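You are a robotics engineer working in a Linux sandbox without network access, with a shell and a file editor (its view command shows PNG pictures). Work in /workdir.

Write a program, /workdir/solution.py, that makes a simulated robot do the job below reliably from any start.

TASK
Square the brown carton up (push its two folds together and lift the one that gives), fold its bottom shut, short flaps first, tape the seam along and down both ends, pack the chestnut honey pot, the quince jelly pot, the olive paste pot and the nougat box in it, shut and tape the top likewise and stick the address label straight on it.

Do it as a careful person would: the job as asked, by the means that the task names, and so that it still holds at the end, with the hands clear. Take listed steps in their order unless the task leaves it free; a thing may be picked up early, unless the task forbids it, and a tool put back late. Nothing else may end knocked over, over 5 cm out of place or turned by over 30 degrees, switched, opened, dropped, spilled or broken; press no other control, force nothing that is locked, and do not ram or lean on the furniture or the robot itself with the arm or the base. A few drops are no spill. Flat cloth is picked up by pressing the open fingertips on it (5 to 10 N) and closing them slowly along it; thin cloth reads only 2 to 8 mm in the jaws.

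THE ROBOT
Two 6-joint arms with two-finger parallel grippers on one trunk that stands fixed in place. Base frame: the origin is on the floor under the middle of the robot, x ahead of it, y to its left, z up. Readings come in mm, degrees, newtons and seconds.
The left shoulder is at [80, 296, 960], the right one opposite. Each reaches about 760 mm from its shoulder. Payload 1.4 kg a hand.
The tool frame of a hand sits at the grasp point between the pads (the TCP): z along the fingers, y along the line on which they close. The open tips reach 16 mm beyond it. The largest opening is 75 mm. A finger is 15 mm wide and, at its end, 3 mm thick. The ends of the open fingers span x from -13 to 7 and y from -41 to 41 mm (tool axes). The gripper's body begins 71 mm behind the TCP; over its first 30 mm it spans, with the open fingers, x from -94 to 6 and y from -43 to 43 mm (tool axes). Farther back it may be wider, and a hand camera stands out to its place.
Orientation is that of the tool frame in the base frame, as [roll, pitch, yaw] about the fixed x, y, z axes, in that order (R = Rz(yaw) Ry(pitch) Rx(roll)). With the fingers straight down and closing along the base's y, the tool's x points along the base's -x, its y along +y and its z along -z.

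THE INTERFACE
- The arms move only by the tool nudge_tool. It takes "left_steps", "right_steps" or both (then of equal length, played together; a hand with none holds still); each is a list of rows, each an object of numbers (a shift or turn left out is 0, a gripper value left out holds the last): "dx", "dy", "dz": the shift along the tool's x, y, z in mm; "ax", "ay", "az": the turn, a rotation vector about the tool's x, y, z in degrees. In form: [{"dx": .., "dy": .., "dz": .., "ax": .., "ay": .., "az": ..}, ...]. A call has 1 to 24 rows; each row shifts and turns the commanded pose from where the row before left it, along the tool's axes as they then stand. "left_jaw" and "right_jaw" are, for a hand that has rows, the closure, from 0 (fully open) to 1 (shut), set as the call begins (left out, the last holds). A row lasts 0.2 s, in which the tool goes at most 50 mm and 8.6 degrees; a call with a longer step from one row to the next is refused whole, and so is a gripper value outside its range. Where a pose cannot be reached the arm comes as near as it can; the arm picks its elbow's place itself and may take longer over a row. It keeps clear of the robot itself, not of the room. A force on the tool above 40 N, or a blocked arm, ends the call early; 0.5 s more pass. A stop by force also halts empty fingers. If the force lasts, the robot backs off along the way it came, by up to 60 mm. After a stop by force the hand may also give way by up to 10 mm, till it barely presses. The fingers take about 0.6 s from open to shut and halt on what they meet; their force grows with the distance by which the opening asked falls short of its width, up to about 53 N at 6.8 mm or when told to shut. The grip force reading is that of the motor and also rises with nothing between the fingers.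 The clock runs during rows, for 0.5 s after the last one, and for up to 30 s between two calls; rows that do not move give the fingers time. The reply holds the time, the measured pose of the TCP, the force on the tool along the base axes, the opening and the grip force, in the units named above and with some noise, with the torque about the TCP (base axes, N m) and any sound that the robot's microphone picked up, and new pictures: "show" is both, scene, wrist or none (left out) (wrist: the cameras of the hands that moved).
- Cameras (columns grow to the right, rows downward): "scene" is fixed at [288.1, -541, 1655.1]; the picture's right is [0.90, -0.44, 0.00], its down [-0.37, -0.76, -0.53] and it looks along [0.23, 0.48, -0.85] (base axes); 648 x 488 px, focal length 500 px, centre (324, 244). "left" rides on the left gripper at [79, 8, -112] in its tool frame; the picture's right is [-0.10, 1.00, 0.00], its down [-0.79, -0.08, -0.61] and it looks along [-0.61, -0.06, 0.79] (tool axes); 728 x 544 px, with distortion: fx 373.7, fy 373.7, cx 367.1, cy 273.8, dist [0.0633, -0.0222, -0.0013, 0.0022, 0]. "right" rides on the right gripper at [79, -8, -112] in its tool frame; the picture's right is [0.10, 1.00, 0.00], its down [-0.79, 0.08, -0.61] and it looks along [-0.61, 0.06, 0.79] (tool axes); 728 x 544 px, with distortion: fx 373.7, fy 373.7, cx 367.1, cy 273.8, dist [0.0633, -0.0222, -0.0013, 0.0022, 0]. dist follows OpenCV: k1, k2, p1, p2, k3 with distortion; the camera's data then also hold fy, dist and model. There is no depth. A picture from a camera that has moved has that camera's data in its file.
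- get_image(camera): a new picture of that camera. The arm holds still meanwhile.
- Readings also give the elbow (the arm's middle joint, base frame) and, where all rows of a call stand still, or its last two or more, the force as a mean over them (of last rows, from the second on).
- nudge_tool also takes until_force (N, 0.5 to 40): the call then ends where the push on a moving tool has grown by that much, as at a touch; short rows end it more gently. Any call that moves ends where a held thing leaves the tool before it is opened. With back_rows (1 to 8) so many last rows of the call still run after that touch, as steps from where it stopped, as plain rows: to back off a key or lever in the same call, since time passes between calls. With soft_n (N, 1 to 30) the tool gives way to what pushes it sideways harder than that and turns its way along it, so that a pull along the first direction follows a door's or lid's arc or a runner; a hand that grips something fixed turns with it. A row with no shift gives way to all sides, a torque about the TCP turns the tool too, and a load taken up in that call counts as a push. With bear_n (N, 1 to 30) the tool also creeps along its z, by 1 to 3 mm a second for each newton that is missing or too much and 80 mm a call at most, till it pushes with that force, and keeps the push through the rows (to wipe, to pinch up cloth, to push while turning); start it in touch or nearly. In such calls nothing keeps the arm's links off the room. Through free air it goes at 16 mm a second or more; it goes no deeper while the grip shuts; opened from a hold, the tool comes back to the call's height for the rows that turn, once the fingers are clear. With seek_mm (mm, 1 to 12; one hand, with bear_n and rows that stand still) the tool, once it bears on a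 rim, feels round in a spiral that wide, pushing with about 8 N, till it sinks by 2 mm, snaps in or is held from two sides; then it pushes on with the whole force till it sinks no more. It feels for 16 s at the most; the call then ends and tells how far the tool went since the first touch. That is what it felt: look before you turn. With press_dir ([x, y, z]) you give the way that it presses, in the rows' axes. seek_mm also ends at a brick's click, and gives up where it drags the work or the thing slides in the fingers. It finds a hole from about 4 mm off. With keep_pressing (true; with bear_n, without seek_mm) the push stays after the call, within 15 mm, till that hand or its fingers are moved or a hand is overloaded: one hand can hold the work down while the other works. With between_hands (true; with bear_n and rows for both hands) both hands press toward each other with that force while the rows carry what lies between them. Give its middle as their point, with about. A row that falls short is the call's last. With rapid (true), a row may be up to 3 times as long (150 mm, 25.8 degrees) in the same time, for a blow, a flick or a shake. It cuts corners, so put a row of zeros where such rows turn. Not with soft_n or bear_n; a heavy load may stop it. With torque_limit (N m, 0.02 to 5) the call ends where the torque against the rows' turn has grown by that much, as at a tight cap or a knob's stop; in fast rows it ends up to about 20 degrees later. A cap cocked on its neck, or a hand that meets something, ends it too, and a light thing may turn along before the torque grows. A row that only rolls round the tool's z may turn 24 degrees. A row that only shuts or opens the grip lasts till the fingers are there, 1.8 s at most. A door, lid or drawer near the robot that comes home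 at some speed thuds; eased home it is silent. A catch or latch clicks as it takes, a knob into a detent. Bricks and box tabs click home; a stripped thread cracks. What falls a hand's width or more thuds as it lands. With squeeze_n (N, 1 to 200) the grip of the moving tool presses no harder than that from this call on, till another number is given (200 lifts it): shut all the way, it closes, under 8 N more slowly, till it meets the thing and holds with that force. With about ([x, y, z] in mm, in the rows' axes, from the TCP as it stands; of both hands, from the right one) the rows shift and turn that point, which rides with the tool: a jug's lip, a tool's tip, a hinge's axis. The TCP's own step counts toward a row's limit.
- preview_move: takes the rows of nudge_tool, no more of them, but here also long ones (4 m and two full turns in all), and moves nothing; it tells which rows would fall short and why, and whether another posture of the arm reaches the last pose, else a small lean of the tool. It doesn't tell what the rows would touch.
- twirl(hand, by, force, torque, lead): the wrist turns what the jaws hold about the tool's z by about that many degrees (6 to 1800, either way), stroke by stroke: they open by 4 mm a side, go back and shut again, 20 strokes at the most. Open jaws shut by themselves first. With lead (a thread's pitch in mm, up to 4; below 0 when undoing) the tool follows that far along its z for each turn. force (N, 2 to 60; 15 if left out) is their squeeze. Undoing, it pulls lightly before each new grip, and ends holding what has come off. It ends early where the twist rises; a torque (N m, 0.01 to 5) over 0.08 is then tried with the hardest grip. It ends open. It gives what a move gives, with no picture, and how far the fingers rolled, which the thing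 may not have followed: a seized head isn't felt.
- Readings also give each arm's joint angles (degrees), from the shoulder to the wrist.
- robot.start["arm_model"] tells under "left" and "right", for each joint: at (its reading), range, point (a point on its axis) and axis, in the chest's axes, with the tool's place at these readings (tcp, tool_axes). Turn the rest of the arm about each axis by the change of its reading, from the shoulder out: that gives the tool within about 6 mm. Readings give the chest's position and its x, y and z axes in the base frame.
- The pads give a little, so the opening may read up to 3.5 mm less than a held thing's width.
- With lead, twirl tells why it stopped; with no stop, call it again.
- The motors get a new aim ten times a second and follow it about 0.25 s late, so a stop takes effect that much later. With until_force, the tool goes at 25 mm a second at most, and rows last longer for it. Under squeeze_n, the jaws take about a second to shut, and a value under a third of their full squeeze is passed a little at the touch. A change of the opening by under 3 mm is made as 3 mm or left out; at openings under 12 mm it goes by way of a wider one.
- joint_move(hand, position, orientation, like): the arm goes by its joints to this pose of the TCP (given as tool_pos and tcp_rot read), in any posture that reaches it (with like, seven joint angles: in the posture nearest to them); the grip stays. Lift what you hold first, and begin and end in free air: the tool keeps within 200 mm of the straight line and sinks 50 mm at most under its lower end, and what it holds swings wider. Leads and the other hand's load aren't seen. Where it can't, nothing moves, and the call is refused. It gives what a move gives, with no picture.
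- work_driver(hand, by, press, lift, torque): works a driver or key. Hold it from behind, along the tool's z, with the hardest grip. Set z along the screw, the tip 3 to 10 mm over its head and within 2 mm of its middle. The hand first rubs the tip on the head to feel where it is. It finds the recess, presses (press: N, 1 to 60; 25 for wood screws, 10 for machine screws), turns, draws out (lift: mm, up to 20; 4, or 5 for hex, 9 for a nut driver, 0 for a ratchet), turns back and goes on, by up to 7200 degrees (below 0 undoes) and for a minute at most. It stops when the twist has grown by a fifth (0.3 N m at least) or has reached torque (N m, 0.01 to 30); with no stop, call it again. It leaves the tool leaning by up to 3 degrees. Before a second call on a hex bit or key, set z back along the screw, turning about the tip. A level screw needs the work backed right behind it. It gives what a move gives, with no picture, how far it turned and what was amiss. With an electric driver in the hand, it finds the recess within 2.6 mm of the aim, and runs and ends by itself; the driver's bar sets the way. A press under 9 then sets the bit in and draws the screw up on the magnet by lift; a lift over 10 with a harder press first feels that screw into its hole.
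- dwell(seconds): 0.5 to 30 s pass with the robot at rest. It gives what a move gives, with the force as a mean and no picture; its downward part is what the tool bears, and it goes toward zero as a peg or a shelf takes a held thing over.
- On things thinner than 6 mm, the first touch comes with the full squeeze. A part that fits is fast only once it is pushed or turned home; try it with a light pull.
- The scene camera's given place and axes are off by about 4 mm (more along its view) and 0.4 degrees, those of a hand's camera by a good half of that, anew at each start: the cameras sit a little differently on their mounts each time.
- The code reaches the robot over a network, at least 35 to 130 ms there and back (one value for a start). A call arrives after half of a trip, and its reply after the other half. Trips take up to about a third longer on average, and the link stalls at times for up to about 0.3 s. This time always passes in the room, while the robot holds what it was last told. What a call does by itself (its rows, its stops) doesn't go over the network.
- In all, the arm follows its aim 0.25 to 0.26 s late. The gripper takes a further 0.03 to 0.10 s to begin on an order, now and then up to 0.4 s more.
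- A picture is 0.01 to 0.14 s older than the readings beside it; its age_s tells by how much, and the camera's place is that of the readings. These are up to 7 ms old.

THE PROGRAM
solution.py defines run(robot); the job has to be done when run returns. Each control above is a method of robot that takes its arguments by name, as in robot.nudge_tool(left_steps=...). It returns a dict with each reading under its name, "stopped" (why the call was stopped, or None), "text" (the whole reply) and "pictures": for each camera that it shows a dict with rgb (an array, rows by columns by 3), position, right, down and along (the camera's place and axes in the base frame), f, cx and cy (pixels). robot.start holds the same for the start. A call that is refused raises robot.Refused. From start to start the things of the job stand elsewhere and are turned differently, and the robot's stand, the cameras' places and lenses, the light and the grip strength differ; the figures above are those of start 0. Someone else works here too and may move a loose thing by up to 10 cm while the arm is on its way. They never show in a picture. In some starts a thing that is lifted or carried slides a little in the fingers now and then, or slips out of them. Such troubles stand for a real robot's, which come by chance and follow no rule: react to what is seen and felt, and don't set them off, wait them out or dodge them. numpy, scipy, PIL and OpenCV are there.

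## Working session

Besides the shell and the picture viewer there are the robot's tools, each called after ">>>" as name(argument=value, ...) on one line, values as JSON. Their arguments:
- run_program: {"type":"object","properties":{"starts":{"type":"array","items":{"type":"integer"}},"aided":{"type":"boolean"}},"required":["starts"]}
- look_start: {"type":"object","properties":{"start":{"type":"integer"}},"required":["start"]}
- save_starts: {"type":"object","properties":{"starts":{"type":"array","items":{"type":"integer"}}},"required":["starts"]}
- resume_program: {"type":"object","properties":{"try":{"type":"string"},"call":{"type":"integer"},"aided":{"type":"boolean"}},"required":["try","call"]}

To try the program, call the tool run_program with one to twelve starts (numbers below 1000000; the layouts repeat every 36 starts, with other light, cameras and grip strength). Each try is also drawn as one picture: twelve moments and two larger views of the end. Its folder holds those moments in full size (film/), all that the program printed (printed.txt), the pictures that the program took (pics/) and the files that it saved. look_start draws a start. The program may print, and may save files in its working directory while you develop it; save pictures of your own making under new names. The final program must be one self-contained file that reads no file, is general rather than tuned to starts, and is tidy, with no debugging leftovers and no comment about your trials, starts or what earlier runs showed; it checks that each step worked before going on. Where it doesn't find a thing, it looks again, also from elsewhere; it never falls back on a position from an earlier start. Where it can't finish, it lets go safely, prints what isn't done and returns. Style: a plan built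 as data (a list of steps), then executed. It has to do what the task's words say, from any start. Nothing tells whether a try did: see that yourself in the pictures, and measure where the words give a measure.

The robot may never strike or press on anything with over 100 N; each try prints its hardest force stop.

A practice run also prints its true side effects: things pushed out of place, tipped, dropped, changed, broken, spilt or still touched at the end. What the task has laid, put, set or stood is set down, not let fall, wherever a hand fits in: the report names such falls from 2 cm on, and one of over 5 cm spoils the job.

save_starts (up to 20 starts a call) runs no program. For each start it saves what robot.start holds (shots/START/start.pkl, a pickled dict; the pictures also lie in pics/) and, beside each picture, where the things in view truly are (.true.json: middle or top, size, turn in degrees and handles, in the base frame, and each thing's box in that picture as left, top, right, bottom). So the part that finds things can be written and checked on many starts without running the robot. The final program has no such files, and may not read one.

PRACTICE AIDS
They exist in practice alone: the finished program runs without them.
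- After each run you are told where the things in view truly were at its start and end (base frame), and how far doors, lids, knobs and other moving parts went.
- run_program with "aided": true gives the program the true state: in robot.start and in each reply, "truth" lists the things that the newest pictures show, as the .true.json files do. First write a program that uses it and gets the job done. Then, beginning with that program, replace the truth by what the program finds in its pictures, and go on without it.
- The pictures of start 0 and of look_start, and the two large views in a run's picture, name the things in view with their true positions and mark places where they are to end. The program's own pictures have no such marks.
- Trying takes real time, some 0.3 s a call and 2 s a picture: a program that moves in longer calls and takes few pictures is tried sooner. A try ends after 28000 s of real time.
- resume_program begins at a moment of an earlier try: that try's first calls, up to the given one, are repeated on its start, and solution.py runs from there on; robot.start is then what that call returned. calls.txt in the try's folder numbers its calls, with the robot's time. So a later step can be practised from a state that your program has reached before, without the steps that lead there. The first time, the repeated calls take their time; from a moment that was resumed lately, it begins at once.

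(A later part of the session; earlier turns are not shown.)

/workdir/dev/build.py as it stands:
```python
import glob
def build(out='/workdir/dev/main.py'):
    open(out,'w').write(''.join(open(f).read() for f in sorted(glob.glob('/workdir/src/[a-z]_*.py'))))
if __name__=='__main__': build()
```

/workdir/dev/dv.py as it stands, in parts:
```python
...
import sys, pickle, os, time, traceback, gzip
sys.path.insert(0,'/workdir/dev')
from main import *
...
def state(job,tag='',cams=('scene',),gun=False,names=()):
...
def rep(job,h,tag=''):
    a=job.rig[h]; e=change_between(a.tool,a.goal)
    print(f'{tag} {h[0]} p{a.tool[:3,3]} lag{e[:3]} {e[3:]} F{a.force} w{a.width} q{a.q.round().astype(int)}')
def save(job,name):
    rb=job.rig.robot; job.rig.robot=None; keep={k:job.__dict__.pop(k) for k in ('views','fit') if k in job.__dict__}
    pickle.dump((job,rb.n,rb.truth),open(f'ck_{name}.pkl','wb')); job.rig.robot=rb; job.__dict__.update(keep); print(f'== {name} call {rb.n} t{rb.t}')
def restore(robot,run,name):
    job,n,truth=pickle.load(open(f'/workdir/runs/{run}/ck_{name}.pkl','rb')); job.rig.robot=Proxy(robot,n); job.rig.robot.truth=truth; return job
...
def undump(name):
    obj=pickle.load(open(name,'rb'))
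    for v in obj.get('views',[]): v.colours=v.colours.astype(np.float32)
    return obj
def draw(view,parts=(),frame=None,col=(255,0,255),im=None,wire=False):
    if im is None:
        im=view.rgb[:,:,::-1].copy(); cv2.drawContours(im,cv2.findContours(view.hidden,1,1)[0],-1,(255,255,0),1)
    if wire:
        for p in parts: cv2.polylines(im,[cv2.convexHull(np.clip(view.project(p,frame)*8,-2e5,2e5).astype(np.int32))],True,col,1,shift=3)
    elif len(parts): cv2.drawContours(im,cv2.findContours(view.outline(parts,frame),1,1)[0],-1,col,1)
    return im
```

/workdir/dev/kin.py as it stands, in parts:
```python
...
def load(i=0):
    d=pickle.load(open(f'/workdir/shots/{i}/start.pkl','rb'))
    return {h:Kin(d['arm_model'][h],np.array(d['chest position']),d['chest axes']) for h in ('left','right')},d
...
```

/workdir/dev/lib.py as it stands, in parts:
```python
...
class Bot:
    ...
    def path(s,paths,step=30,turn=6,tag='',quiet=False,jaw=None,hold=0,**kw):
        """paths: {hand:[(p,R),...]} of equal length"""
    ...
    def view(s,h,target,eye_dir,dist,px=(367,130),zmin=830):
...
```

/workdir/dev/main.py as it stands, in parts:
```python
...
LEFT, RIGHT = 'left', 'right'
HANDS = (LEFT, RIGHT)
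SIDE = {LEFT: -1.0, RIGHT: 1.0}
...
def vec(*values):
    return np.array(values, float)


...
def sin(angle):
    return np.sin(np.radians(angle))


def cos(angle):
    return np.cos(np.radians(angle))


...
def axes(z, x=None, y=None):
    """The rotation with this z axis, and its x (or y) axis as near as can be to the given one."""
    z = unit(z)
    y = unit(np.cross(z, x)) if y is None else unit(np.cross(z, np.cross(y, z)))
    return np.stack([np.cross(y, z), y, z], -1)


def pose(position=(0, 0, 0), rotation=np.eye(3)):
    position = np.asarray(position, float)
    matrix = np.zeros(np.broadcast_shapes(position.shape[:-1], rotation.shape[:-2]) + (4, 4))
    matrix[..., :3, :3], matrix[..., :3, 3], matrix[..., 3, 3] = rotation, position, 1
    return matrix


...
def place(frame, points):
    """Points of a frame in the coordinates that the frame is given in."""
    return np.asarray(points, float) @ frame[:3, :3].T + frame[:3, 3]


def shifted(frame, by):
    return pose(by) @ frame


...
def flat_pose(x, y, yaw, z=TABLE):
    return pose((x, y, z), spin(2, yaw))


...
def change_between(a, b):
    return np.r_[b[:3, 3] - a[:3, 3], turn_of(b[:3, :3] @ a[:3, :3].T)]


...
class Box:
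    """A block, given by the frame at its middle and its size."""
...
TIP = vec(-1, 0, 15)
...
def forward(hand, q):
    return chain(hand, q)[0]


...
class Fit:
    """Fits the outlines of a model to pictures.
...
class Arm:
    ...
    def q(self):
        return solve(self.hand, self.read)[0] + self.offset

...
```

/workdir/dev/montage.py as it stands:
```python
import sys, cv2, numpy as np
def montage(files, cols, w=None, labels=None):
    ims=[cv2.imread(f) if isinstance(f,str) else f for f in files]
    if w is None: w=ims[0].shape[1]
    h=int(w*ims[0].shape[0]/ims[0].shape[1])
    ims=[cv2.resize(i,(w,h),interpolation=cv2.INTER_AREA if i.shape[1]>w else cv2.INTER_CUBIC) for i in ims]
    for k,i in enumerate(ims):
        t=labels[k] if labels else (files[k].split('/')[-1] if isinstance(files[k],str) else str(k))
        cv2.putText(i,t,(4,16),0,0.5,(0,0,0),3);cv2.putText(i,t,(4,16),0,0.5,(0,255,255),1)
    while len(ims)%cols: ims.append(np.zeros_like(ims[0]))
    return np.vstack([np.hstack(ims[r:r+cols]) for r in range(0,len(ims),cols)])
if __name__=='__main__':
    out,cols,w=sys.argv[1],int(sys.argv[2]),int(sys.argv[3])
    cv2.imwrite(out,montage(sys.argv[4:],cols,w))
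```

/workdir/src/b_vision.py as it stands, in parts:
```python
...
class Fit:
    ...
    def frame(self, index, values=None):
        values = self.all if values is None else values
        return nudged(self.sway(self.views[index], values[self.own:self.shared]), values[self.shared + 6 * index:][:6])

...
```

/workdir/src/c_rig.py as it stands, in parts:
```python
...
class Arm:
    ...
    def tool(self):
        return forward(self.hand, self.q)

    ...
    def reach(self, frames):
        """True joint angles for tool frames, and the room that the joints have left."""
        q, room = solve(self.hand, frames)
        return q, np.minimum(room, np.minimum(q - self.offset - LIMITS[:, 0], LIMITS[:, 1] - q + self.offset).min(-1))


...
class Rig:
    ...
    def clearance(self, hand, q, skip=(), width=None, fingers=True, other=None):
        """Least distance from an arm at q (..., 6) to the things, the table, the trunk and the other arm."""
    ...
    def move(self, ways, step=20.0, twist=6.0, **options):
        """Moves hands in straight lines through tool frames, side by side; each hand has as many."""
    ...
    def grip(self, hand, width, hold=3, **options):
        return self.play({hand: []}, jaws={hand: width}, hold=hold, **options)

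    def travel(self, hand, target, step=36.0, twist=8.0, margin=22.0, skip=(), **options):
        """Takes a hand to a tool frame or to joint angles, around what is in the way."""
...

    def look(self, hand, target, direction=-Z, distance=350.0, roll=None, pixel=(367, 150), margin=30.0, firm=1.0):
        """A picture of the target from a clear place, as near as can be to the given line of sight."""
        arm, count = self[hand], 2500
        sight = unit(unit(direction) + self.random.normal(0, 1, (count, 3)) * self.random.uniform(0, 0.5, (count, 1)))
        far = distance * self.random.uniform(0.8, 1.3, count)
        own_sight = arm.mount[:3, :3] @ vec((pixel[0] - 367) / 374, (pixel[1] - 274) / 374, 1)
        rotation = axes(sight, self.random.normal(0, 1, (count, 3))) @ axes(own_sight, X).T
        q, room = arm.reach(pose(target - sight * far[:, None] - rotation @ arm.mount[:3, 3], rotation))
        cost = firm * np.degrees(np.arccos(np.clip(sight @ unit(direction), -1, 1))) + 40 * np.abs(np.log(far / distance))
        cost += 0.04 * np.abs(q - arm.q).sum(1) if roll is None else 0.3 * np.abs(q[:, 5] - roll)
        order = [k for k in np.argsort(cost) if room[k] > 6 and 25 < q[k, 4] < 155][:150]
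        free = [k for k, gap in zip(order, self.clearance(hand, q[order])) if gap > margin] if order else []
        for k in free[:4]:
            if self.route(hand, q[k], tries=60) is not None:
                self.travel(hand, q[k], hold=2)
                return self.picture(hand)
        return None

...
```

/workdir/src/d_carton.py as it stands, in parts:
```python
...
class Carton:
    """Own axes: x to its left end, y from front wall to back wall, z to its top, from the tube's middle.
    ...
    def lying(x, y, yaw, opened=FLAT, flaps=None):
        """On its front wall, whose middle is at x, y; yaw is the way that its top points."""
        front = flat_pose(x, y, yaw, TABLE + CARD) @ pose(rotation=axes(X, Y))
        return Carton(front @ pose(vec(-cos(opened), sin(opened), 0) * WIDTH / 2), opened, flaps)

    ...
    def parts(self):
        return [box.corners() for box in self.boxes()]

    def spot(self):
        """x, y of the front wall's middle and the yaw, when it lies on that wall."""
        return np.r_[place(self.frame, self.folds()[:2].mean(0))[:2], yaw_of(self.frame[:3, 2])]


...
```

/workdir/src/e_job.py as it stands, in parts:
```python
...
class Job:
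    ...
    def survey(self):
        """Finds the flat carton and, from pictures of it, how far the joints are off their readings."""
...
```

```bash
cd /workdir && ls runs runs/010_start5 runs/010_start5/pics; cat runs/010_start5/calls.txt | cut -c1-200 | head -40; python3 - <<'E'
import json
d=json.load(open('/workdir/shots/5/pics/000_scene.true.json')) if __import__('os').path.exists('/workdir/shots/5/pics/000_scene.true.json') else None
import glob
print(glob.glob('/workdir/shots/5/pics/*'))
print(json.dumps(d)[:5000])
E
```

```text
runs:
003_start0
004_start0
005_start0
006_start2
006_start27
007_start18
008_start18
009_start2
010_start5

runs/010_start5:
calls.txt
ck_survey.pkl
film
film.png
pics
printed.txt
solution.py
survey.pkl

runs/010_start5/pics:
000_left.json
000_left.png
000_right.json
000_right.png
000_scene.json
000_scene.png
003_left.json
003_left.png
004_right.json
004_right.png
008_scene.json
008_scene.png
011_left.json
011_left.png
013_left.json
013_left.png
016_left.json
016_left.png
018_left.json
018_left.png
022_right.json
022_right.png
025_right.json
025_right.png
027_right.json
027_right.png
031_right.json
031_right.png
1 0.8 s joint_move
2 1.6 s joint_move
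3 1.8 s get_image
4 1.9 s get_image
5 3.5 s nudge_tool
6 6.8 s nudge_tool
7 6.9 s get_image
8 11.9 s nudge_tool
9 12.0 s get_image
10 15.3 s nudge_tool
11 15.4 s get_image
12 18.2 s nudge_tool
13 18.3 s get_image
14 23.0 s nudge_tool
15 23.1 s get_image
16 28.5 s nudge_tool
17 31.4 s nudge_tool
18 31.5 s get_image
19 35.5 s nudge_tool
20 35.7 s get_image
21 38.0 s nudge_tool
22 38.0 s get_image
23 43.5 s nudge_tool
24 45.5 s nudge_tool
25 45.6 s get_image
26 50.5 s nudge_tool
['/workdir/shots/5/pics/000_scene.png', '/workdir/shots/5/pics/000_left.json', '/workdir/shots/5/pics/000_left.png', '/workdir/shots/5/pics/000_scene.json', '/workdir/shots/5/pics/000_scene.true.json', '/workdir/shots/5/pics/000_right.true.json', '/workdir/shots/5/pics/000_right.png', '/workdir/shots/5/pics/000_left.true.json', '/workdir/shots/5/pics/000_right.json']
{"time_s": 0.0, "things": [{"name": "brown carton", "centre": [368.0, -72.0, 722.0], "size": [220.0, 101.0, 4.0], "yaw": -85.0, "tilt": 0, "foot_top_z": [720.0, 723.0]}, {"name": "chestnut honey pot", "centre": [424.0, 147.0, 753.0], "size": [52.0, 52.0, 66.0], "yaw": -100.0, "tilt": 0, "foot_top_z": [720.0, 786.0], "box": [197, 190, 224, 224]}, {"name": "brown carton inside", "top": [324.0, -76.0, 803.0], "size": [208.0, 148.0], "yaw": -85.0}, {"name": "quince jelly pot", "centre": [435.0, 317.0, 753.0], "size": [52.0, 52.0, 66.0], "yaw": -91.0, "tilt": 0, "foot_top_z": [720.0, 786.0], "box": [176, 145, 201, 176]}, {"name": "olive paste pot", "centre": [496.0, 233.0, 753.0], "size": [52.0, 52.0, 66.0], "yaw": 62.0, "tilt": 0, "foot_top_z": [720.0, 786.0], "box": [213, 156, 237, 189]}, {"name": "nougat box", "centre": [328.0, 273.0, 755.0], "size": [60.0, 40.0, 70.0], "yaw": -130.0, "tilt": 0, "foot_top_z": [720.0, 790.0]}, {"name": "address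 label", "centre": [591.0, 113.0, 795.0], "size": [76.0, 114.0, 0.0], "yaw": -116.0, "tilt": 0, "foot_top_z": [794.0, 796.0], "box": [255, 165, 306, 191]}, {"name": "brown carton left bottom flap", "centre": [279.0, -49.0, 728.0], "handles": [[249.0, -77.0, 729.0]], "moves": "turns", "axis": [0.08, -1.0, 0.03], "pivot": [319.0, -46.0, 728.0], "now": 0.0, "shut_open": [90.0, 0.0], "box": [149, 269, 217, 341]}, {"name": "brown carton front bottom flap", "centre": [277.0, -79.0, 722.0], "handles": [[242.0, -47.0, 722.0]], "moves": "turns", "axis": [-0.08, 1.0, 0.0], "pivot": [318.0, -76.0, 722.0], "now": 0.0, "shut_open": [90.0, 0.0], "box": [148, 288, 215, 360]}, {"name": "brown carton left wall", "centre": [366.0, -42.0, 728.0], "moves": "turns", "axis": [-1.0, -0.08, 0.0], "pivot": [372.0, -122.0, 729.0], "now": 2.0, "shut_open": [90.0, 0.0], "box": [184, 248, 258, 321]}, {"name": "brown carton left top flap", "centre": [453.0, -35.0, 728.0], "handles": [[485.0, -33.0, 728.0]], "moves": "turns", "axis": [-0.08, 1.0, -0.03], "pivot": [412.0, -38.0, 728.0], "now": 0.0, "shut_open": [90.0, 0.0], "box": [224, 233, 291, 297]}, {"name": "brown carton back bottom flap", "centre": [290.0, -239.0, 731.0], "handles": [[261.0, -277.0, 731.0]], "moves": "turns", "axis": [0.08, -1.0, 0.0], "pivot": [330.0, -236.0, 731.0], "now": 0.0, "shut_open": [90.0, 0.0], "box": [179, 323, 271, 438]}, {"name": "brown carton front top flap", "centre": [459.0, -65.0, 722.0], "handles": [[491.0, -62.0, 722.0]], "moves": "turns", "axis": [0.08, -1.0, 0.0], "pivot": [419.0, -68.0, 722.0], "now": 0.0, "shut_open": [90.0, 0.0], "box": [256, 234, 292, 298]}, {"name": "brown carton back wall", "centre": [381.0, -232.0, 731.0], "moves": "turns", "axis": [-1.0, -0.08, 0.0], "pivot": [390.0, -341.0, 729.0],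 "now": 178.0, "shut_open": [90.0, 0.0], "box": [215, 297, 320, 414]}, {"name": "brown carton right bottom flap", "centre": [296.0, -269.0, 725.0], "handles": [[262.0, -246.0, 724.0]], "moves": "turns", "axis": [-0.08, 1.0, -0.03], "pivot": [337.0, -265.0, 725.0], "now": -0.0, "shut_open": [90.0, 0.0], "box": [233, 413, 271, 438]}, {"name": "brown carton right wall", "centre": [383.0, -262.0, 725.0], "moves": "turns", "axis": [-1.0, -0.08, 0.0], "pivot": [377.0, -182.0, 723.0], "now": 2.0, "shut_open": [90.0, 0.0], "box": [275, 384, 318, 413]}]}
```

View /workdir/start0/pics/000_scene.png

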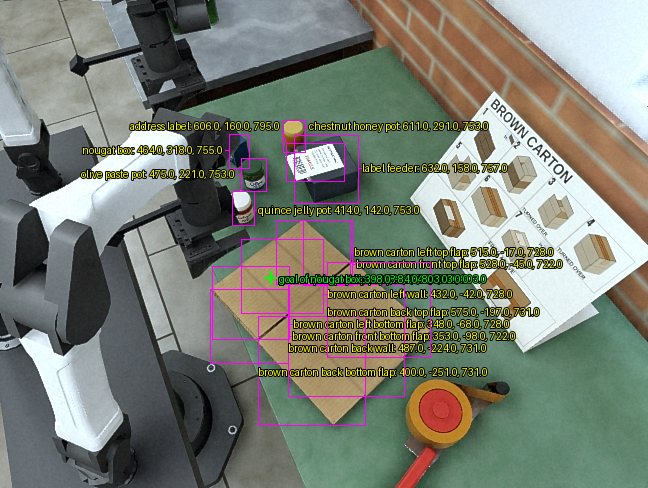

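```bash
cd /workdir && cat > dev/t9.py <<'E'
from dv import *
d=undump('/workdir/runs/010_start5/survey.pkl')
ims=[]
for v in d['views']:
    im=draw(v,Carton.lying(*d['spot']).parts())
    im=draw(v,Carton.lying(368,-72,5).parts(),col=(0,255,0),im=im)
    ims.append(cv2.resize(im,(485,362)))
    print(v.camera,v.frame[:3,3],None if v.q is None else v.q)
while len(ims)%4: ims.append(ims[0]*0)
cv2.imwrite('/workdir/v/a.png',np.vstack([np.hstack(ims[i:i+4]) for i in range(0,len(ims),4)]))
E
cd dev && python3 t9.py
```

```text
left [ 255.1  258.9 1112.3] [ 7.5 11.  87.3 81.3 90.5  7.1]
right [ 192.5  -50.3 1069.8] [45.7 20.2 85.5 74.  89.6 45.1]
scene [ 266.8 -652.6 1628.1] None
left [ 269.7    4.1 1039.1] [49.3 46.3 47.2 75.8 82.7  8.8]
left [ 323.9 -117.7 1053.7] [39.5 58.  36.8 79.3 67.1 80.7]
left [ 222.8   38.4 1004.1] [45.3 22.6 91.9 44.9 76.3 24.1]
left [ 307.   -81.6 1073.5] [ 71.6  35.7  76.7  51.4 115.3 -83.8]
right [ 276.1 -206.9 1070.8] [26.  22.6 84.4 76.5 92.4 -0.3]
right [ 323.2 -193.1 1089.7] [ -4.3   1.6 115.3  59.9  64.5  80.2]
right [ 156.1 -253.7 1019. ] [-21.5 -17.3 144.3  44.7  52.3  29.4]
right [ 273.7 -202.6 1062.4] [ 60.2  -8.  134.3  43.6 122.8 -76.9]
```

View /workdir/v/a.png

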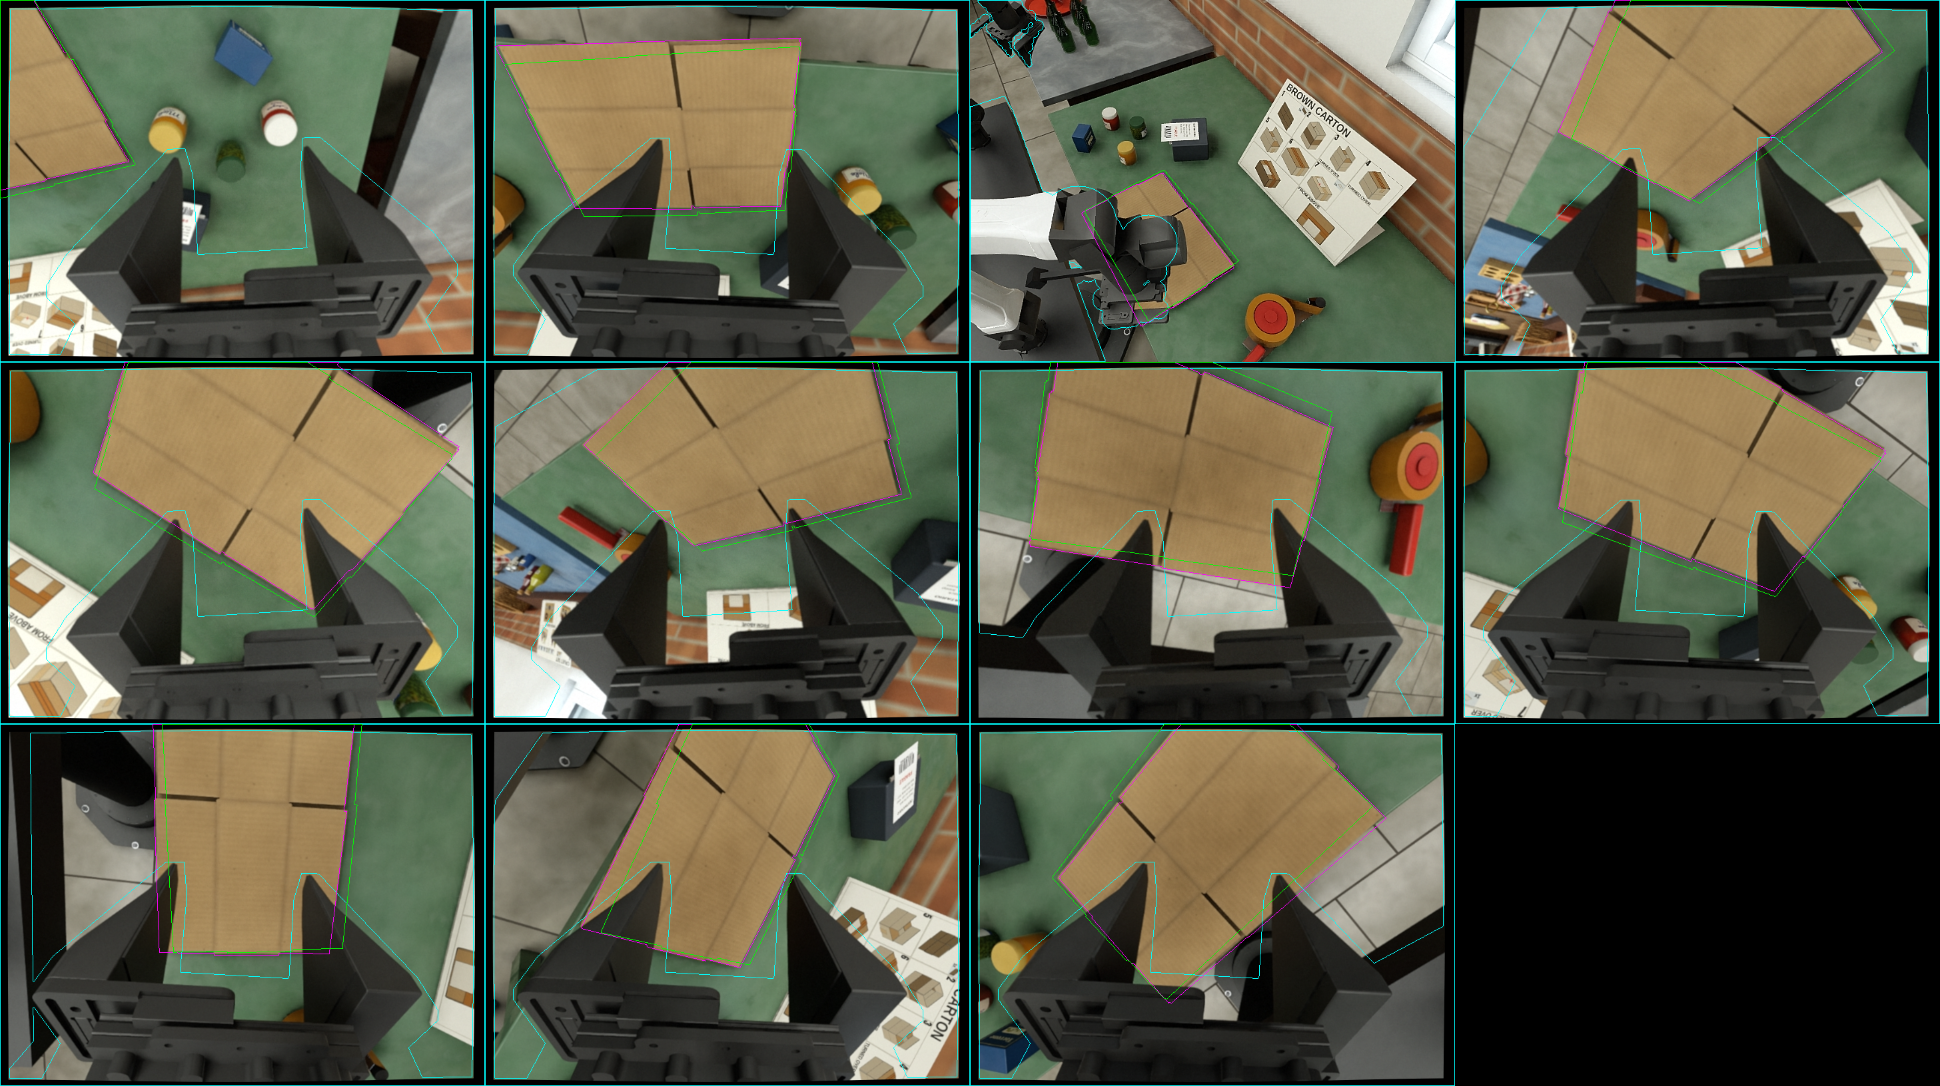

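```bash
cd /workdir && cat > dev/t10.py <<'E'
from dv import *
d=undump('/workdir/runs/010_start5/survey.pkl')
job,n,truth=pickle.load(open('/workdir/runs/010_start5/ck_survey.pkl','rb'))
rig=job.rig
for h in HANDS: rig[h].offset=np.zeros(6)
rig.scene_error=np.zeros(6)
views=d['views']
class F2(Fit):
    def improve(self,r):
        super().improve(r)
spread=np.r_[np.tile([1, 1, 1, 2, 2, 2], 2), 3, 3, 3, .4, .4, .4]
for name,guess,sp,ex in (('free',vec(360,-75,4),(30,30,6),spread),('fixed',vec(368,-72,5),(.3,.3,.3),spread),('free wide',vec(360,-75,4),(30,30,6),spread*2)):
    f=Fit(flat_shape,guess,sp,views,48,sway=rig.camera_pose,extra_spread=ex)
    print(name,f.values,f.quality,f.extra); print(f.all[f.shared:].reshape(-1,6).round(1))
E
cd dev && python3 t10.py
```

```text
free [355.8 -77.5   3.2] 0.9904191616766467 [ 2.7 -0.1  0.3 -0.5  2.9  0.8 -1.7  0.6  1.1  2.4  0.1  2.6 -1.6  1.3 -1.5 -0.1  0.5 -0.1]
[[-0.1 -0.3  0.1 -0.1 -0.  -0.1]
 [ 0.1 -0.9  0.3 -0.2 -0.1 -0. ]
 [-0.2  0.1 -0.2 -0.   0.1 -0. ]
 [ 0.   0.3  0.4  0.  -0.1 -0. ]
 [-0.6 -0.1 -0.6 -0.1  0.2 -0.1]
 [-0.   0.7  0.   0.1 -0.1  0.3]
 [ 0.2 -0.6 -0.2 -0.2 -0.   0. ]
 [ 0.6  0.8  0.4  0.2 -0.2  0. ]
 [-0.4 -0.4 -0.3 -0.1  0.1  0. ]
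 [ 1.6  0.6 -0.5  0.1 -0.1  0.1]
 [-1.2 -0.2 -0.2 -0.1  0.3 -0.1]]
fixed [367.6 -72.1   4.2] 0.9107358262967431 [ 1.2  0.2 -0.3 -0.6  2.8  0.3 -2.   2.3 -0.9  2.   0.2  1.1 -0.1  1.7 -0.7  0.1  0.1 -0. ]
[[ 0.1 -0.5  0.3 -0.2 -0.1 -0. ]
 [ 0.4 -1.2  1.4 -0.6 -0.2 -0.2]
 [-0.   0.2 -0.1  0.   0.  -0. ]
 [ 0.2  0.2  0.4  0.1 -0.1 -0. ]
 [-0.7 -0.2 -0.2 -0.1  0.2 -0.1]
 [ 0.1  0.6 -0.4  0.2  0.   0.3]
 [ 0.5 -0.5 -0.2 -0.1 -0.1 -0. ]
 [ 1.1  1.3  1.4  0.5 -0.3 -0. ]
 [-0.6  1.7 -1.7  0.5  0.3  0.1]
 [ 2.4  0.1 -0.2 -0.1 -0.3  0.1]
 [ 1.1 -1.  -1.4 -0.3 -0.1 -0. ]]
free wide [355.5 -78.2   3.1] 0.9867788461538461 [ 2.8 -0.2  0.4 -0.7  2.9  0.8 -1.8  0.4  1.3  2.3  0.   2.7 -2.5  3.6 -3.8 -0.1  0.9 -0.6]
[[-0.  -0.4  0.2 -0.1 -0.  -0.1]
 [ 0.1 -0.8  0.3 -0.2 -0.1 -0. ]
 [-0.1  0.1 -0.1 -0.   0.1 -0. ]
 [ 0.1  0.3  0.4  0.  -0.1 -0. ]
 [-0.6 -0.  -0.5 -0.   0.2 -0.1]
 [ 0.1  0.7  0.   0.1 -0.1  0.3]
 [ 0.3 -0.6 -0.3 -0.1 -0.1 -0. ]
 [ 0.6  0.8  0.2  0.2 -0.2  0.1]
 [-0.4 -0.5 -0.2 -0.2  0.1  0. ]
 [ 1.4  0.4 -0.3  0.1 -0.1  0.1]
 [-1.3 -0.1 -0.1 -0.1  0.3 -0.1]]
```

```bash
cd /workdir && cat > dev/t11.py <<'E'
from dv import *
d=undump('/workdir/runs/010_start5/survey.pkl')
print(d['truth']['brown carton'], d['truth']['brown carton back wall'])
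job,n,truth=pickle.load(open('/workdir/runs/010_start5/ck_survey.pkl','rb'))
rig=job.rig
for h in HANDS: rig[h].offset=np.zeros(6)
rig.scene_error=np.zeros(6)
views=d['views']
np.set_printoptions(precision=2)
for v in views:
    if v.q is None: continue
    sway=lambda view,e: forward(view.camera,view.q+e)@rig[view.camera].mount
    f=Fit(flat_shape,vec(368,-72,4.7),(.1,.1,.05),[v],48,sway=sway,extra_spread=np.full(6,4.),gap=5)
    e=change_between(v.read,f.frame(0))
    print(v.camera[0],v.q.round().astype(int),f.extra,round(f.quality,2),e)
E
cd dev && python3 t11.py
```

```text
{'name': 'brown carton', 'centre': [368.0, -72.0, 722.0], 'size': [220.0, 101.0, 4.0], 'yaw': -85.0, 'tilt': 0, 'foot_top_z': [720.0, 723.0]} {'name': 'brown carton back wall', 'centre': [381.0, -232.0, 731.0], 'moves': 'turns', 'axis': [-1.0, -0.08, 0.0], 'pivot': [390.0, -341.0, 729.0], 'now': 178.0, 'shut_open': [90.0, 0.0]}
l [ 7 11 87 81 90  7] [ 0.54  0.33  0.59 -1.61  1.91 -0.17] 1.0 [ 3.34 -0.16 -6.04  1.81 -0.94 -0.69]
r [46 20 85 74 90 45] [-2.41  2.68 -1.94  3.2   0.57  0.5 ] 1.0 [12.92 -3.05 -2.   -3.2   2.41 -2.89]
l [49 46 47 76 83  9] [ 1.37 -0.03  0.05 -0.82  3.26  0.86] 0.99 [-4.57 -6.29 -2.11  1.4  -2.79  0.1 ]
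l [40 58 37 79 67 81] [ 1.26 -0.24  0.76 -1.21  2.7   0.63] 0.99 [-6.94 -7.81 -7.52  1.71 -2.05 -0.37]
l [45 23 92 45 76 24] [ 1.54 -0.07  0.18 -0.85  3.63  1.5 ] 0.99 [-4.54 -7.4  -3.46  1.68 -2.37  1.13]
l [ 72  36  77  51 115 -84] [ 0.77  0.52 -0.91 -0.45  2.5   0.4 ] 0.98 [-5.16 -4.31  5.87 -0.25 -2.5   0.29]
r [26 23 84 76 92  0] [-1.58  3.22 -2.99  3.01  0.11  1.25] 0.99 [ 7.82 -0.91  0.53 -1.56  2.79 -2.82]
r [ -4   2 115  60  64  80] [-1.43  2.75 -0.35  1.16 -0.36  1.11] 0.99 [10.77 -6.83 -8.22  0.73  4.   -2.41]
r [-22 -17 144  45  52  29] [ 1.09  5.42 -1.53 -0.99 -0.27  4.12] 0.99 [16.26  2.26  1.43  2.56  4.84 -2.1 ]
r [ 60  -8 134  44 123 -77] [-3.18  1.81  0.64 -0.    0.12 -0.57] 0.94 [  7.51 -10.01  -7.77  -2.46   1.27  -2.73]
```

```bash
cd /workdir && cat >> dev/dv.py <<'E'
def truth_things(job):
    T=job.rig.robot.truth; job.rig.things.pop('unknown',None)
    for n,t in T.items():
        if 'centre' in t and 'size' in t and 'carton' not in n and 'label' not in n.replace('label feeder','') and 'gun' not in n:
            job.rig.things[n]=[Box(flat_pose(*t['centre'][:2],t['yaw'],t['centre'][2]),t['size'])]
    print(list(job.rig.things))
def tip_pose(point,rotation): return pose(point-rotation@TIP,rotation)
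E
cat > solution.py <<'E'
import sys; sys.path.insert(0,'/workdir/dev')
from dv import *
def run(robot):
    job=restore(robot,'010_start5','survey'); rig=job.rig
    truth_things(job)
    x,y,yaw=job.carton.spot(); F=flat_pose(x,y,yaw); top,u=F[:3,0],F[:3,1]; o=F[:3,3]
    def lean(h,t): return axes(-Z*cos(t)+u*SIDE[h]*sin(t),-top)
    L0=tip_pose(o+u*128,lean(LEFT,15)); R0=tip_pose(o-u*290,lean(RIGHT,45))
    for h,T in ((LEFT,L0),(RIGHT,R0)):
        rig.grip(h,0,hold=1)
        print(h,rig[h].reach(T),rig.clearance(h,rig[h].reach(T)[0],skip=('table',)))
        rig.travel(h,shifted(T,Z*50))
    rig.move({LEFT:shifted(L0,Z*10),RIGHT:shifted(R0,Z*10)},hold=1); rep(job,LEFT); rep(job,RIGHT)
    for dz in (2,-3,-7):
        rig.move({LEFT:shifted(L0,Z*dz),RIGHT:shifted(R0,Z*dz)},hold=1); rep(job,LEFT,dz); rep(job,RIGHT,dz)
    state(job,'down',cams=('left','right'))
    save(job,'down')
    def both(th,s,tl,r,extra=0):
        hinge=o-u*(110+s)+Z*3
        return tip_pose(o+u*(113-s-extra)-Z*3,lean(LEFT,tl)),tip_pose(hinge+r*(-u*cos(th)+Z*sin(th)),lean(RIGHT,45))
    def go(ps,tag):
        rig.move({LEFT:[p[0] for p in ps],RIGHT:[p[1] for p in ps]},step=8,hold=1); rep(job,LEFT,tag); rep(job,RIGHT,tag); state(job,tag)
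    go([both(-2,0,15,157,3)],'push')
    go([both(3,0,15,152,3)],'lift')
    go([both(10,2,15,148,3),both(20,6,15,144,3)],'20')
    go([both(th,80*(1-cos(th)),15+(th-20)/2,140,0) for th in (30,40,50,60)],'60')
    go([both(th,80*(1-cos(th)),40,138,0) for th in (70,80,88)],'90')
    save(job,'sq')
    rig.move({LEFT:shifted(rig[LEFT].goal,u*20),RIGHT:shifted(rig[RIGHT].goal,-u*60)},step=8,hold=3); state(job,'free')
    robot.dwell(seconds=10); state(job,'later')
E
```

```text
(no output)
```

>>> resume_program(try="010_start5", call=26, aided=true)

```text
start 5: the program ran to its end; ended at 87 s after 24 calls; force stops 2, the hardest at 46 N; side effects: pk honey is still touched; picture: runs/011_start5/film.png
truly, at the start (base frame, mm): brown carton middle [368.0, -72.0, 722.0], turned -85.0 degrees; chestnut honey pot middle [424.0, 147.0, 753.0], turned -100.0 degrees; brown carton inside top [324.0, -76.0, 803.0], turned -85.0 degrees; quince jelly pot middle [435.0, 317.0, 753.0], turned -91.0 degrees; olive paste pot middle [496.0, 233.0, 753.0], turned 62.0 degrees; nougat box middle [328.0, 273.0, 755.0], turned -130.0 degrees; address label middle [591.0, 113.0, 795.0], turned -116.0 degrees; brown carton left bottom flap middle [279.0, -49.0, 728.0], turned to 0.0 degrees (shut 90.0, open 0.0); brown carton front bottom flap middle [277.0, -79.0, 722.0], turned to 0.0 degrees (shut 90.0, open 0.0); brown carton left wall middle [366.0, -42.0, 728.0], turned to 2.0 degrees (shut 90.0, open 0.0); brown carton left top flap middle [453.0, -35.0, 728.0], turned to 0.0 degrees (shut 90.0, open 0.0); brown carton back bottom flap middle [290.0, -239.0, 731.0], turned to 0.0 degrees (shut 90.0, open 0.0); brown carton front top flap middle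 [459.0, -65.0, 722.0], turned to 0.0 degrees (shut 90.0, open 0.0); brown carton back wall middle [381.0, -232.0, 731.0], turned to 178.0 degrees (shut 90.0, open 0.0); brown carton right bottom flap middle [296.0, -269.0, 725.0], turned to -0.0 degrees (shut 90.0, open 0.0); brown carton right wall middle [383.0, -262.0, 725.0], turned to 2.0 degrees (shut 90.0, open 0.0)
truly, at the end (base frame, mm): brown carton middle [368.0, -66.0, 722.0], turned -85.0 degrees; chestnut honey pot middle [424.0, 154.0, 753.0], turned -100.0 degrees; brown carton inside top [324.0, -69.0, 803.0], turned -85.0 degrees; olive paste pot middle [496.0, 233.0, 753.0], turned 62.0 degrees; nougat box middle [328.0, 273.0, 755.0], turned -130.0 degrees; address label middle [591.0, 113.0, 795.0], turned -116.0 degrees; brown carton left wall middle [366.0, -36.0, 728.0], turned to 2.0 degrees (shut 90.0, open 0.0); brown carton left bottom flap middle [278.0, -43.0, 728.0], turned to 0.2 degrees (shut 90.0, open 0.0); brown carton left top flap middle [453.0, -28.0, 728.0], turned to 0.2 degrees (shut 90.0, open 0.0); brown carton front bottom flap middle [277.0, -73.0, 722.0], turned to 0.1 degrees (shut 90.0, open 0.0); brown carton front top flap middle [459.0, -58.0, 722.0], turned to 0.1 degrees (shut 90.0, open 0.0); brown carton right wall middle [384.0, -255.0, 725.0], turned to 2.0 degrees (shut 90.0, open 0.0); brown carton back wall middle [382.0, -225.0, 731.0], turned to 178.0 degrees (shut 90.0, open 0.0); brown carton right top flap middle [471.0, -247.0, 725.0], turned to -0.0 degrees (shut 90.0, open 0.0); brown carton right bottom flap middle [297.0, -262.0, 725.0], turned to -0.0 degrees (shut 90.0, open 0.0); red tape gun middle [482.0, -514.0, 749.0], turned 13.0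 degrees
truly, parts that move: brown carton left bottom flap turns from 90 (shut) to 0 (open) degrees: 0 at the start, 0 to 0.2 on the way, 0.2 at the end; brown carton front bottom flap turns from 90 (shut) to 0 (open) degrees: 0 at the start, 0 to 0.1 on the way, 0.1 at the end; brown carton left wall turns from 90 (shut) to 0 (open) degrees: 2 at the start, 2 to 2 on the way, 2 at the end; brown carton left top flap turns from 90 (shut) to 0 (open) degrees: 0 at the start, 0 to 0.2 on the way, 0.2 at the end; brown carton back bottom flap turns from 90 (shut) to 0 (open) degrees: 0 at the start, 0 to 0.4 on the way, 0.4 at the end; brown carton front top flap turns from 90 (shut) to 0 (open) degrees: 0 at the start, 0 to 0.1 on the way, 0.1 at the end; brown carton back wall turns from 90 (shut) to 0 (open) degrees: 178 at the start, 178 to 178 on the way, 178 at the end; brown carton right bottom flap turns from 90 (shut) to 0 (open) degrees: -0 at the start, -0 to -0 on the way, -0 at the end
]
2 r p[ 370.7 -375.8  738.5] lag[ 1.1 -1.9 -5.9] [-1.  -0.2 -0. ] F[-3.1  3.6  6.6] w0.0 q[-28  62  82  64  52 -41]
-3 l p[347.4  56.4 734.3] lag[-0.  -2.3 -2.9] [-0.3 -0.   0.4] F[-3.3  2.8  6.9] w0.0 q[ 31  43 107  21  78  35]
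-3 r p[ 371.2 -375.1  733.6] lag[ 0.6 -2.6 -6. ] [-1.   0.1 -0.1] F[-2.4  1.6  2.8] w0.0 q[-28  63  82  63  52 -41]
-7 l p[346.4  56.  733.2] lag[ 1.  -1.8 -5.7] [-0.  -0.4  0.4] F[-1.2  4.5 13.3] w0.0 q[ 31  44 107  21  77  35]
-7 r p[ 371.6 -376.3  727.3] lag[ 0.3 -1.4 -3.7] [-0.5  0.3  0. ] F[-2.3  1.5  1.3] w0.0 q[-28  63  82  62  52 -41]
down #36 | fB0 lB0 rB-0 C[368, -72, 722] y-85 t0 lw2 bT0 lT0 rT-0
== down call 36 t63.4
push l p[345.8  53.2 734. ] lag[  2.6 -17.1  -2.5] [-3.5 -0.4  1.4] F[-1.4 10.5 10.7] w0.0 q[ 33  44 104  25  80  35]
push r p[ 368.1 -358.8  728. ] lag[2.4 4.1 0.2] [ 0.6 -0.2 -0.4] F[ 2.6 -5.2  2. ] w0.0 q[-26  61  87  58  52 -38]
push #38 | bB0 fB0 lB0 rB-0 C[368, -72, 722] y-85 t0 lw2 bT0 fT0 lT0
lift l p[345.8  53.2 734. ] lag[  2.6 -17.1  -2.5] [-3.5 -0.4  1.4] F[-1.4  9.8 12.1] w0.0 q[ 33  44 104  25  80  35]
lift r p[ 368.2 -352.9  738.2] lag[2.  3.4 3.4] [ 0.9  0.1 -0.7] F[ 2.8 -1.5 -2. ] w0.0 q[-25  58  89  57  52 -37]
lift #40 | bB0 fB0 lB0 rB-0 C[368, -68, 724] y-85 t1 lw2 bT0 fT0 lT0
20 l p[345.4  52.  733.7] lag[  3.3 -21.9  -2.2] [-5.  -0.4  1.6] F[ 0.5 12.6 16.9] w0.0 q[ 34  45 103  26  82  36]
20 r p[ 369.1 -341.7  779.2] lag[0.6 2.6 3.6] [ 1.1  0.4 -0.5] F[ 0.9 -1.1 -2.3] w0.0 q[-23  51  92  60  52 -35]
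20 #42 | bB0 fB0 lB0 rB-0 C[367, -58, 736] y-85 t7 lw2 bT0 fT0 lT0
  STOP#43 stopped in row 9 (left hand): the force on the tool passed its limit at 42 N (the readings are from after the 
60 l p[346.1  51.  734.2] lag[0. 0. 0.] [0. 0. 0.] F[-2.4  2.2  3.6] w0.0 q[ 30  43 109  18  74  35]
60 r p[ 367.4 -325.5  824.6] lag[0. 0. 0.] [0. 0. 0.] F[-2.5  0.3  1. ] w0.0 q[-21  44  94  65  51 -33]
60 #44 | bB0 fB0 lB0 rB-0 C[368, -66, 722] y-85 t0 lw2 bT0 fT0 lT0
  STOP#45 stopped in row 6 (left hand): the force on the tool passed its limit at 46 N (the readings are from after the 
90 l p[345.6  50.9 733.9] lag[0. 0. 0.] [0. 0. 0.] F[-1.8  4.3  6.6] w0.0 q[ 29  43 110  15  71  35]
90 r p[ 367.8 -315.3  838.1] lag[0. 0. 0.] [0. 0. 0.] F[-3.7  1.4  0.8] w0.0 q[-20  41  95  65  50 -32]
90 #46 | bB0 fB0 lB0 rB-0 C[368, -66, 722] y-85 t0 lw2 bT0 fT0 lT0
== sq call 46 t73.2
free #48 | fB0 lB0 rB-0 C[368, -66, 722] y-85 t0 lw2 bT0 fT0 lT0
later #49 | fB0 lB0 rB-0 C[368, -66, 722] y-85 t0 lw2 bT0 fT0 lT0
```

```bash
cd /workdir && python3 - <<'E'
s=open('src/c_rig.py').read()
s=s.replace('''    def look(self, hand,''','''    def touch(self, ways, farthest, step=2.5):
        """Moves hands on along directions, in steps, until they no longer follow. Tells which ones touched."""
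        went, touched = {hand: [self[hand].tool[:3, 3] @ way] for hand, way in ways.items()}, []
        for _ in range(int(farthest / step) + 1):
            going = [hand for hand in ways if hand not in touched]
            if going and self.move({hand: shifted(self[hand].goal, ways[hand] * step) for hand in going}):
                return list(ways)
            for hand in going:
                went[hand].append(self[hand].tool[:3, 3] @ ways[hand])
                if len(went[hand]) > 2 and went[hand][-1] - went[hand][-3] < 0.7 * step and self[hand].lag @ ways[hand] > 5:
                    touched.append(hand)
        return touched

    def look(self, hand,''')
open('src/c_rig.py','w').write(s)
E
python3 dev/build.py
cat > solution.py <<'E'
import sys; sys.path.insert(0,'/workdir/dev')
from dv import *
def run(robot):
    job=restore(robot,'010_start5','survey'); rig=job.rig
    truth_things(job)
    x,y,yaw=job.carton.spot(); F=flat_pose(x,y,yaw); top,u=F[:3,0],F[:3,1]; o=F[:3,3]
    def lean(h,t): return axes(-Z*cos(t)+u*SIDE[h]*sin(t),-top)
    L0=tip_pose(o+u*122,lean(LEFT,12)); R0=tip_pose(o-u*285,lean(RIGHT,45))
    for h,T in ((LEFT,L0),(RIGHT,R0)):
        rig.grip(h,0,hold=1)
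        rig.travel(h,shifted(T,Z*50))
    rig.move({LEFT:shifted(L0,Z*8),RIGHT:shifted(R0,Z*8)},hold=1)
    print(rig.touch({LEFT:-Z,RIGHT:-Z},35)); rep(job,LEFT); rep(job,RIGHT)
    zr=place(rig[RIGHT].tool,TIP)[2]; print('tip z',place(rig[LEFT].tool,TIP),place(rig[RIGHT].tool,TIP))
    save(job,'down')
    rig.move({LEFT:shifted(rig[LEFT].goal,Z*2),RIGHT:shifted(rig[RIGHT].tool,Z*2)},hold=1); rep(job,LEFT); rep(job,RIGHT)
    print(rig.touch({RIGHT:u},50,4)); rep(job,LEFT); rep(job,RIGHT); state(job,'met')
    p0=place(rig[RIGHT].tool,TIP); hinge=p0+u*160; hinge[2]=zr
    def go(ths,r,tag):
        rig.move({RIGHT:[tip_pose(hinge+r*(-u*cos(th)+Z*sin(th)),lean(RIGHT,45)) for th in ths]},step=8,hold=1); rep(job,LEFT,tag); rep(job,RIGHT,tag); state(job,tag)
    go([2],150,'push'); go([7],146,'lift'); go([15,25],142,'25'); go([35,45],140,'45')
    save(job,'half')
E
```

```text
(no output)
```

>>> resume_program(try="010_start5", call=26, aided=true)

```text
start 5: the program ran to its end; ended at 85 s after 34 calls; force stops 0; side effects: pacco right is still touched; pacco left is still touched; picture: runs/012_start5/film.png
truly, at the start (base frame, mm): brown carton middle [368.0, -72.0, 722.0], turned -85.0 degrees; chestnut honey pot middle [424.0, 147.0, 753.0], turned -100.0 degrees; brown carton inside top [324.0, -76.0, 803.0], turned -85.0 degrees; quince jelly pot middle [435.0, 317.0, 753.0], turned -91.0 degrees; olive paste pot middle [496.0, 233.0, 753.0], turned 62.0 degrees; nougat box middle [328.0, 273.0, 755.0], turned -130.0 degrees; address label middle [591.0, 113.0, 795.0], turned -116.0 degrees; brown carton left bottom flap middle [279.0, -49.0, 728.0], turned to 0.0 degrees (shut 90.0, open 0.0); brown carton front bottom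 flap middle [277.0, -79.0, 722.0], turned to 0.0 degrees (shut 90.0, open 0.0); brown carton left wall middle [366.0, -42.0, 728.0], turned to 2.0 degrees (shut 90.0, open 0.0); brown carton left top flap middle [453.0, -35.0, 728.0], turned to 0.0 degrees (shut 90.0, open 0.0); brown carton back bottom flap middle [290.0, -239.0, 731.0], turned to 0.0 degrees (shut 90.0, open 0.0); brown carton front top flap middle [459.0, -65.0, 722.0], turned to 0.0 degrees (shut 90.0, open 0.0); brown carton back wall middle [381.0, -232.0, 731.0], turned to 178.0 degrees (shut 90.0, open 0.0); brown carton right bottom flap middle [296.0, -269.0, 725.0], turned to -0.0 degrees (shut 90.0, open 0.0); brown carton right wall middle [383.0, -262.0, 725.0], turned to 2.0 degrees (shut 90.0, open 0.0)
truly, at the end (base frame, mm): chestnut honey pot middle [424.0, 147.0, 753.0], turned -100.0 degrees; quince jelly pot middle [435.0, 317.0, 753.0], turned -91.0 degrees; olive paste pot middle [496.0, 233.0, 753.0], turned 62.0 degrees; nougat box middle [328.0, 273.0, 755.0], turned -130.0 degrees; address label middle [591.0, 113.0, 795.0], turned -116.0 degrees; brown carton left wall middle [366.0, -22.0, 743.0], turned to 2.0 degrees (shut 90.0, open 0.0); brown carton right wall middle [388.0, -239.0, 778.0], turned to 2.0 degrees (shut 90.0, open 0.0); brown carton left bottom flap middle [279.0, -31.0, 743.0], turned to 0.0 degrees (shut 90.0, open 0.0); brown carton back wall middle [385.0, -208.0, 779.0], turned to 178.0 degrees (shut 90.0, open 0.0); brown carton left top flap middle [453.0, -13.0, 743.0], turned to 0.0 degrees (shut 90.0, open 0.0); brown carton right bottom flap middle [301.0, -247.0, 778.0], turned to -0.0 degrees (shut 90.0, open 0.0); brown carton front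 top flap middle [460.0, -44.0, 741.0], turned to -0.0 degrees (shut 90.0, open 0.0); brown carton back bottom flap middle [294.0, -217.0, 779.0], turned to 0.0 degrees (shut 90.0, open 0.0); brown carton back top flap middle [476.0, -198.0, 779.0], turned to 0.0 degrees (shut 90.0, open 0.0); red tape gun middle [481.0, -507.0, 749.0], turned 15.0 degrees; label feeder middle [614.0, 102.0, 757.0], turned -116.0 degrees
truly, parts that move: brown carton left bottom flap turns from 90 (shut) to 0 (open) degrees: 0 at the start, 0 to 0 on the way, 0 at the end; brown carton front bottom flap turns from 90 (shut) to 0 (open) degrees: 0 at the start, 0 to 0 on the way, -0 at the end; brown carton left wall turns from 90 (shut) to 0 (open) degrees: 2 at the start, 2 to 2 on the way, 2 at the end; brown carton left top flap turns from 90 (shut) to 0 (open) degrees: 0 at the start, 0 to 0 on the way, 0 at the end; brown carton back bottom flap turns from 90 (shut) to 0 (open) degrees: 0 at the start, 0 to 0 on the way, 0 at the end; brown carton front top flap turns from 90 (shut) to 0 (open) degrees: 0 at the start, 0 to 0 on the way, -0 at the end; brown carton back wall turns from 90 (shut) to 0 (open) degrees: 178 at the start, 178 to 178 on the way, 178 at the end; brown carton right bottom flap turns from 90 (shut) to 0 (open) degrees: -0 at the start, -0 to -0 on the way, -0 at the end
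['carton', 'chestnut honey pot', 'quince jelly pot', 'olive paste pot', 'nougat box']
['left', 'right']
 l p[348.5  49.5 733.5] lag[-0.7 -2.2 -5.8] [-0.3  0.   0.3] F[-1.   3.  10.7] w0.0 q[ 33  45 104  25  81  36]
 r p[ 370.1 -371.6  726.6] lag[ 1.4 -1.1 -7.9] [-0.6 -0.9  0.5] F[-2.8 -0.9  7.3] w0.0 q[-27  63  83  62  52 -40]
tip z [349.7  46.6 718.8] [ 370.4 -360.8  716. ]
== down call 39 t67.6
 l p[348.5  49.4 733.9] lag[-0.7 -2.1 -4.2] [-0.2  0.   0.3] F[1.5 2.3 9.9] w0.0 q[ 33  45 104  25  80  36]
 r p[ 370.4 -371.5  728.2] lag[-0.3 -0.   0.4] [-0.   0.3  0.2] F[ 1.7 -1.6 -1.9] w0.0 q[-28  63  83  61  52 -40]
['right']
 l p[348.5  49.5 733.9] lag[-0.7 -2.2 -4.2] [-0.2  0.   0.3] F[1.1 2.5 8.4] w0.0 q[ 33  45 104  25  80  36]
 r p[ 365.4 -339.9  728.1] lag[ 2.2 12.3  0.4] [ 2.5  0.4 -1.3] F[  2.2 -12.4   7.5] w0.0 q[-23  58  92  53  53 -35]
met #52 | bB0 fB0 lB0 rB-0 lw2 bT0 fT0 lT0
push l p[348.6  49.4 733.9] lag[-0.8 -2.1 -4.2] [-0.2  0.   0.3] F[ 2.   2.4 10.1] w0.0 q[ 33  45 104  25  80  36]
push r p[ 364.9 -340.4  728.7] lag[-0.3 10.2  3.2] [ 2.5  0.7 -0.8] F[ 3.1 -9.5  2.9] w0.0 q[-23  57  94  51  53 -35]
push #54 | bB0 fB0 lB0 rB-0 lw2 bT0 fT0 lT0
lift l p[348.5  49.4 733.9] lag[-0.7 -2.1 -4.2] [-0.2  0.   0.3] F[1.1 3.5 8.4] w0.0 q[ 33  45 104  25  80  36]
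lift r p[ 365.9 -340.   733.4] lag[-1.6 14.8 11.1] [ 4.4  2.  -1.9] F[ 2.5 -9.6 -2.2] w0.0 q[-22  55  96  50  54 -34]
lift #56 | bB0 fB0 lB0 rB-0 lw2 bT0 fT0 lT0
25 l p[348.4  49.8 734. ] lag[-0.6 -2.4 -4.3] [-0.3 -0.2  0. ] F[1.1 3.9 8.4] w0.0 q[ 33  45 104  25  80  37]
25 r p[ 372.6 -335.5  768.4] lag[-9.2 26.5 18.2] [ 7.3  4.7 -3. ] F[  3.1 -14.2  -1.1] w0.0 q[-20  47  98  51  55 -33]
25 #58 | bB0 fB-0 lB0 rB-0 lw2 bT0 fT-0 lT0
45 l p[348.3  52.5 733.8] lag[-0.5 -5.2 -4.1] [-0.8 -0.4 -0.2] F[ 1.8  5.5 11.3] w0.0 q[ 33  45 104  25  81  37]
45 r p[ 374.  -324.9  798.2] lag[-12.3  45.5  27.4] [13.3  5.9 -5.1] F[  3.6 -23.9   1.8] w0.0 q[-16  39 101  50  60 -29]
45 #60 | bB0 fB-0 lB0 rB-0 lw2 bT0 fT-0 lT0
== half call 60 t85.3
```

```bash
cd /workdir && ls runs/012_start5/film runs/012_start5/pics | head -40; python3 dev/montage.py v/a.png 2 640 $(ls runs/012_start5/film/* | tail -3) runs/011_start5/pics/*_right.png 2>&1 | tail -1
```

```text
runs/012_start5/film:
00_46s.png
01_52s.png
02_60s.png
03_65s.png
04_70s.png
05_76s.png
06_78s.png
07_79s.png
08_80s.png
09_83s.png
10_85s.png
11_85s.png

runs/012_start5/pics:
065_scene.json
065_scene.png
067_scene.json
067_scene.png
069_scene.json
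069_scene.png
071_scene.json
071_scene.png
073_scene.json
073_scene.png
```

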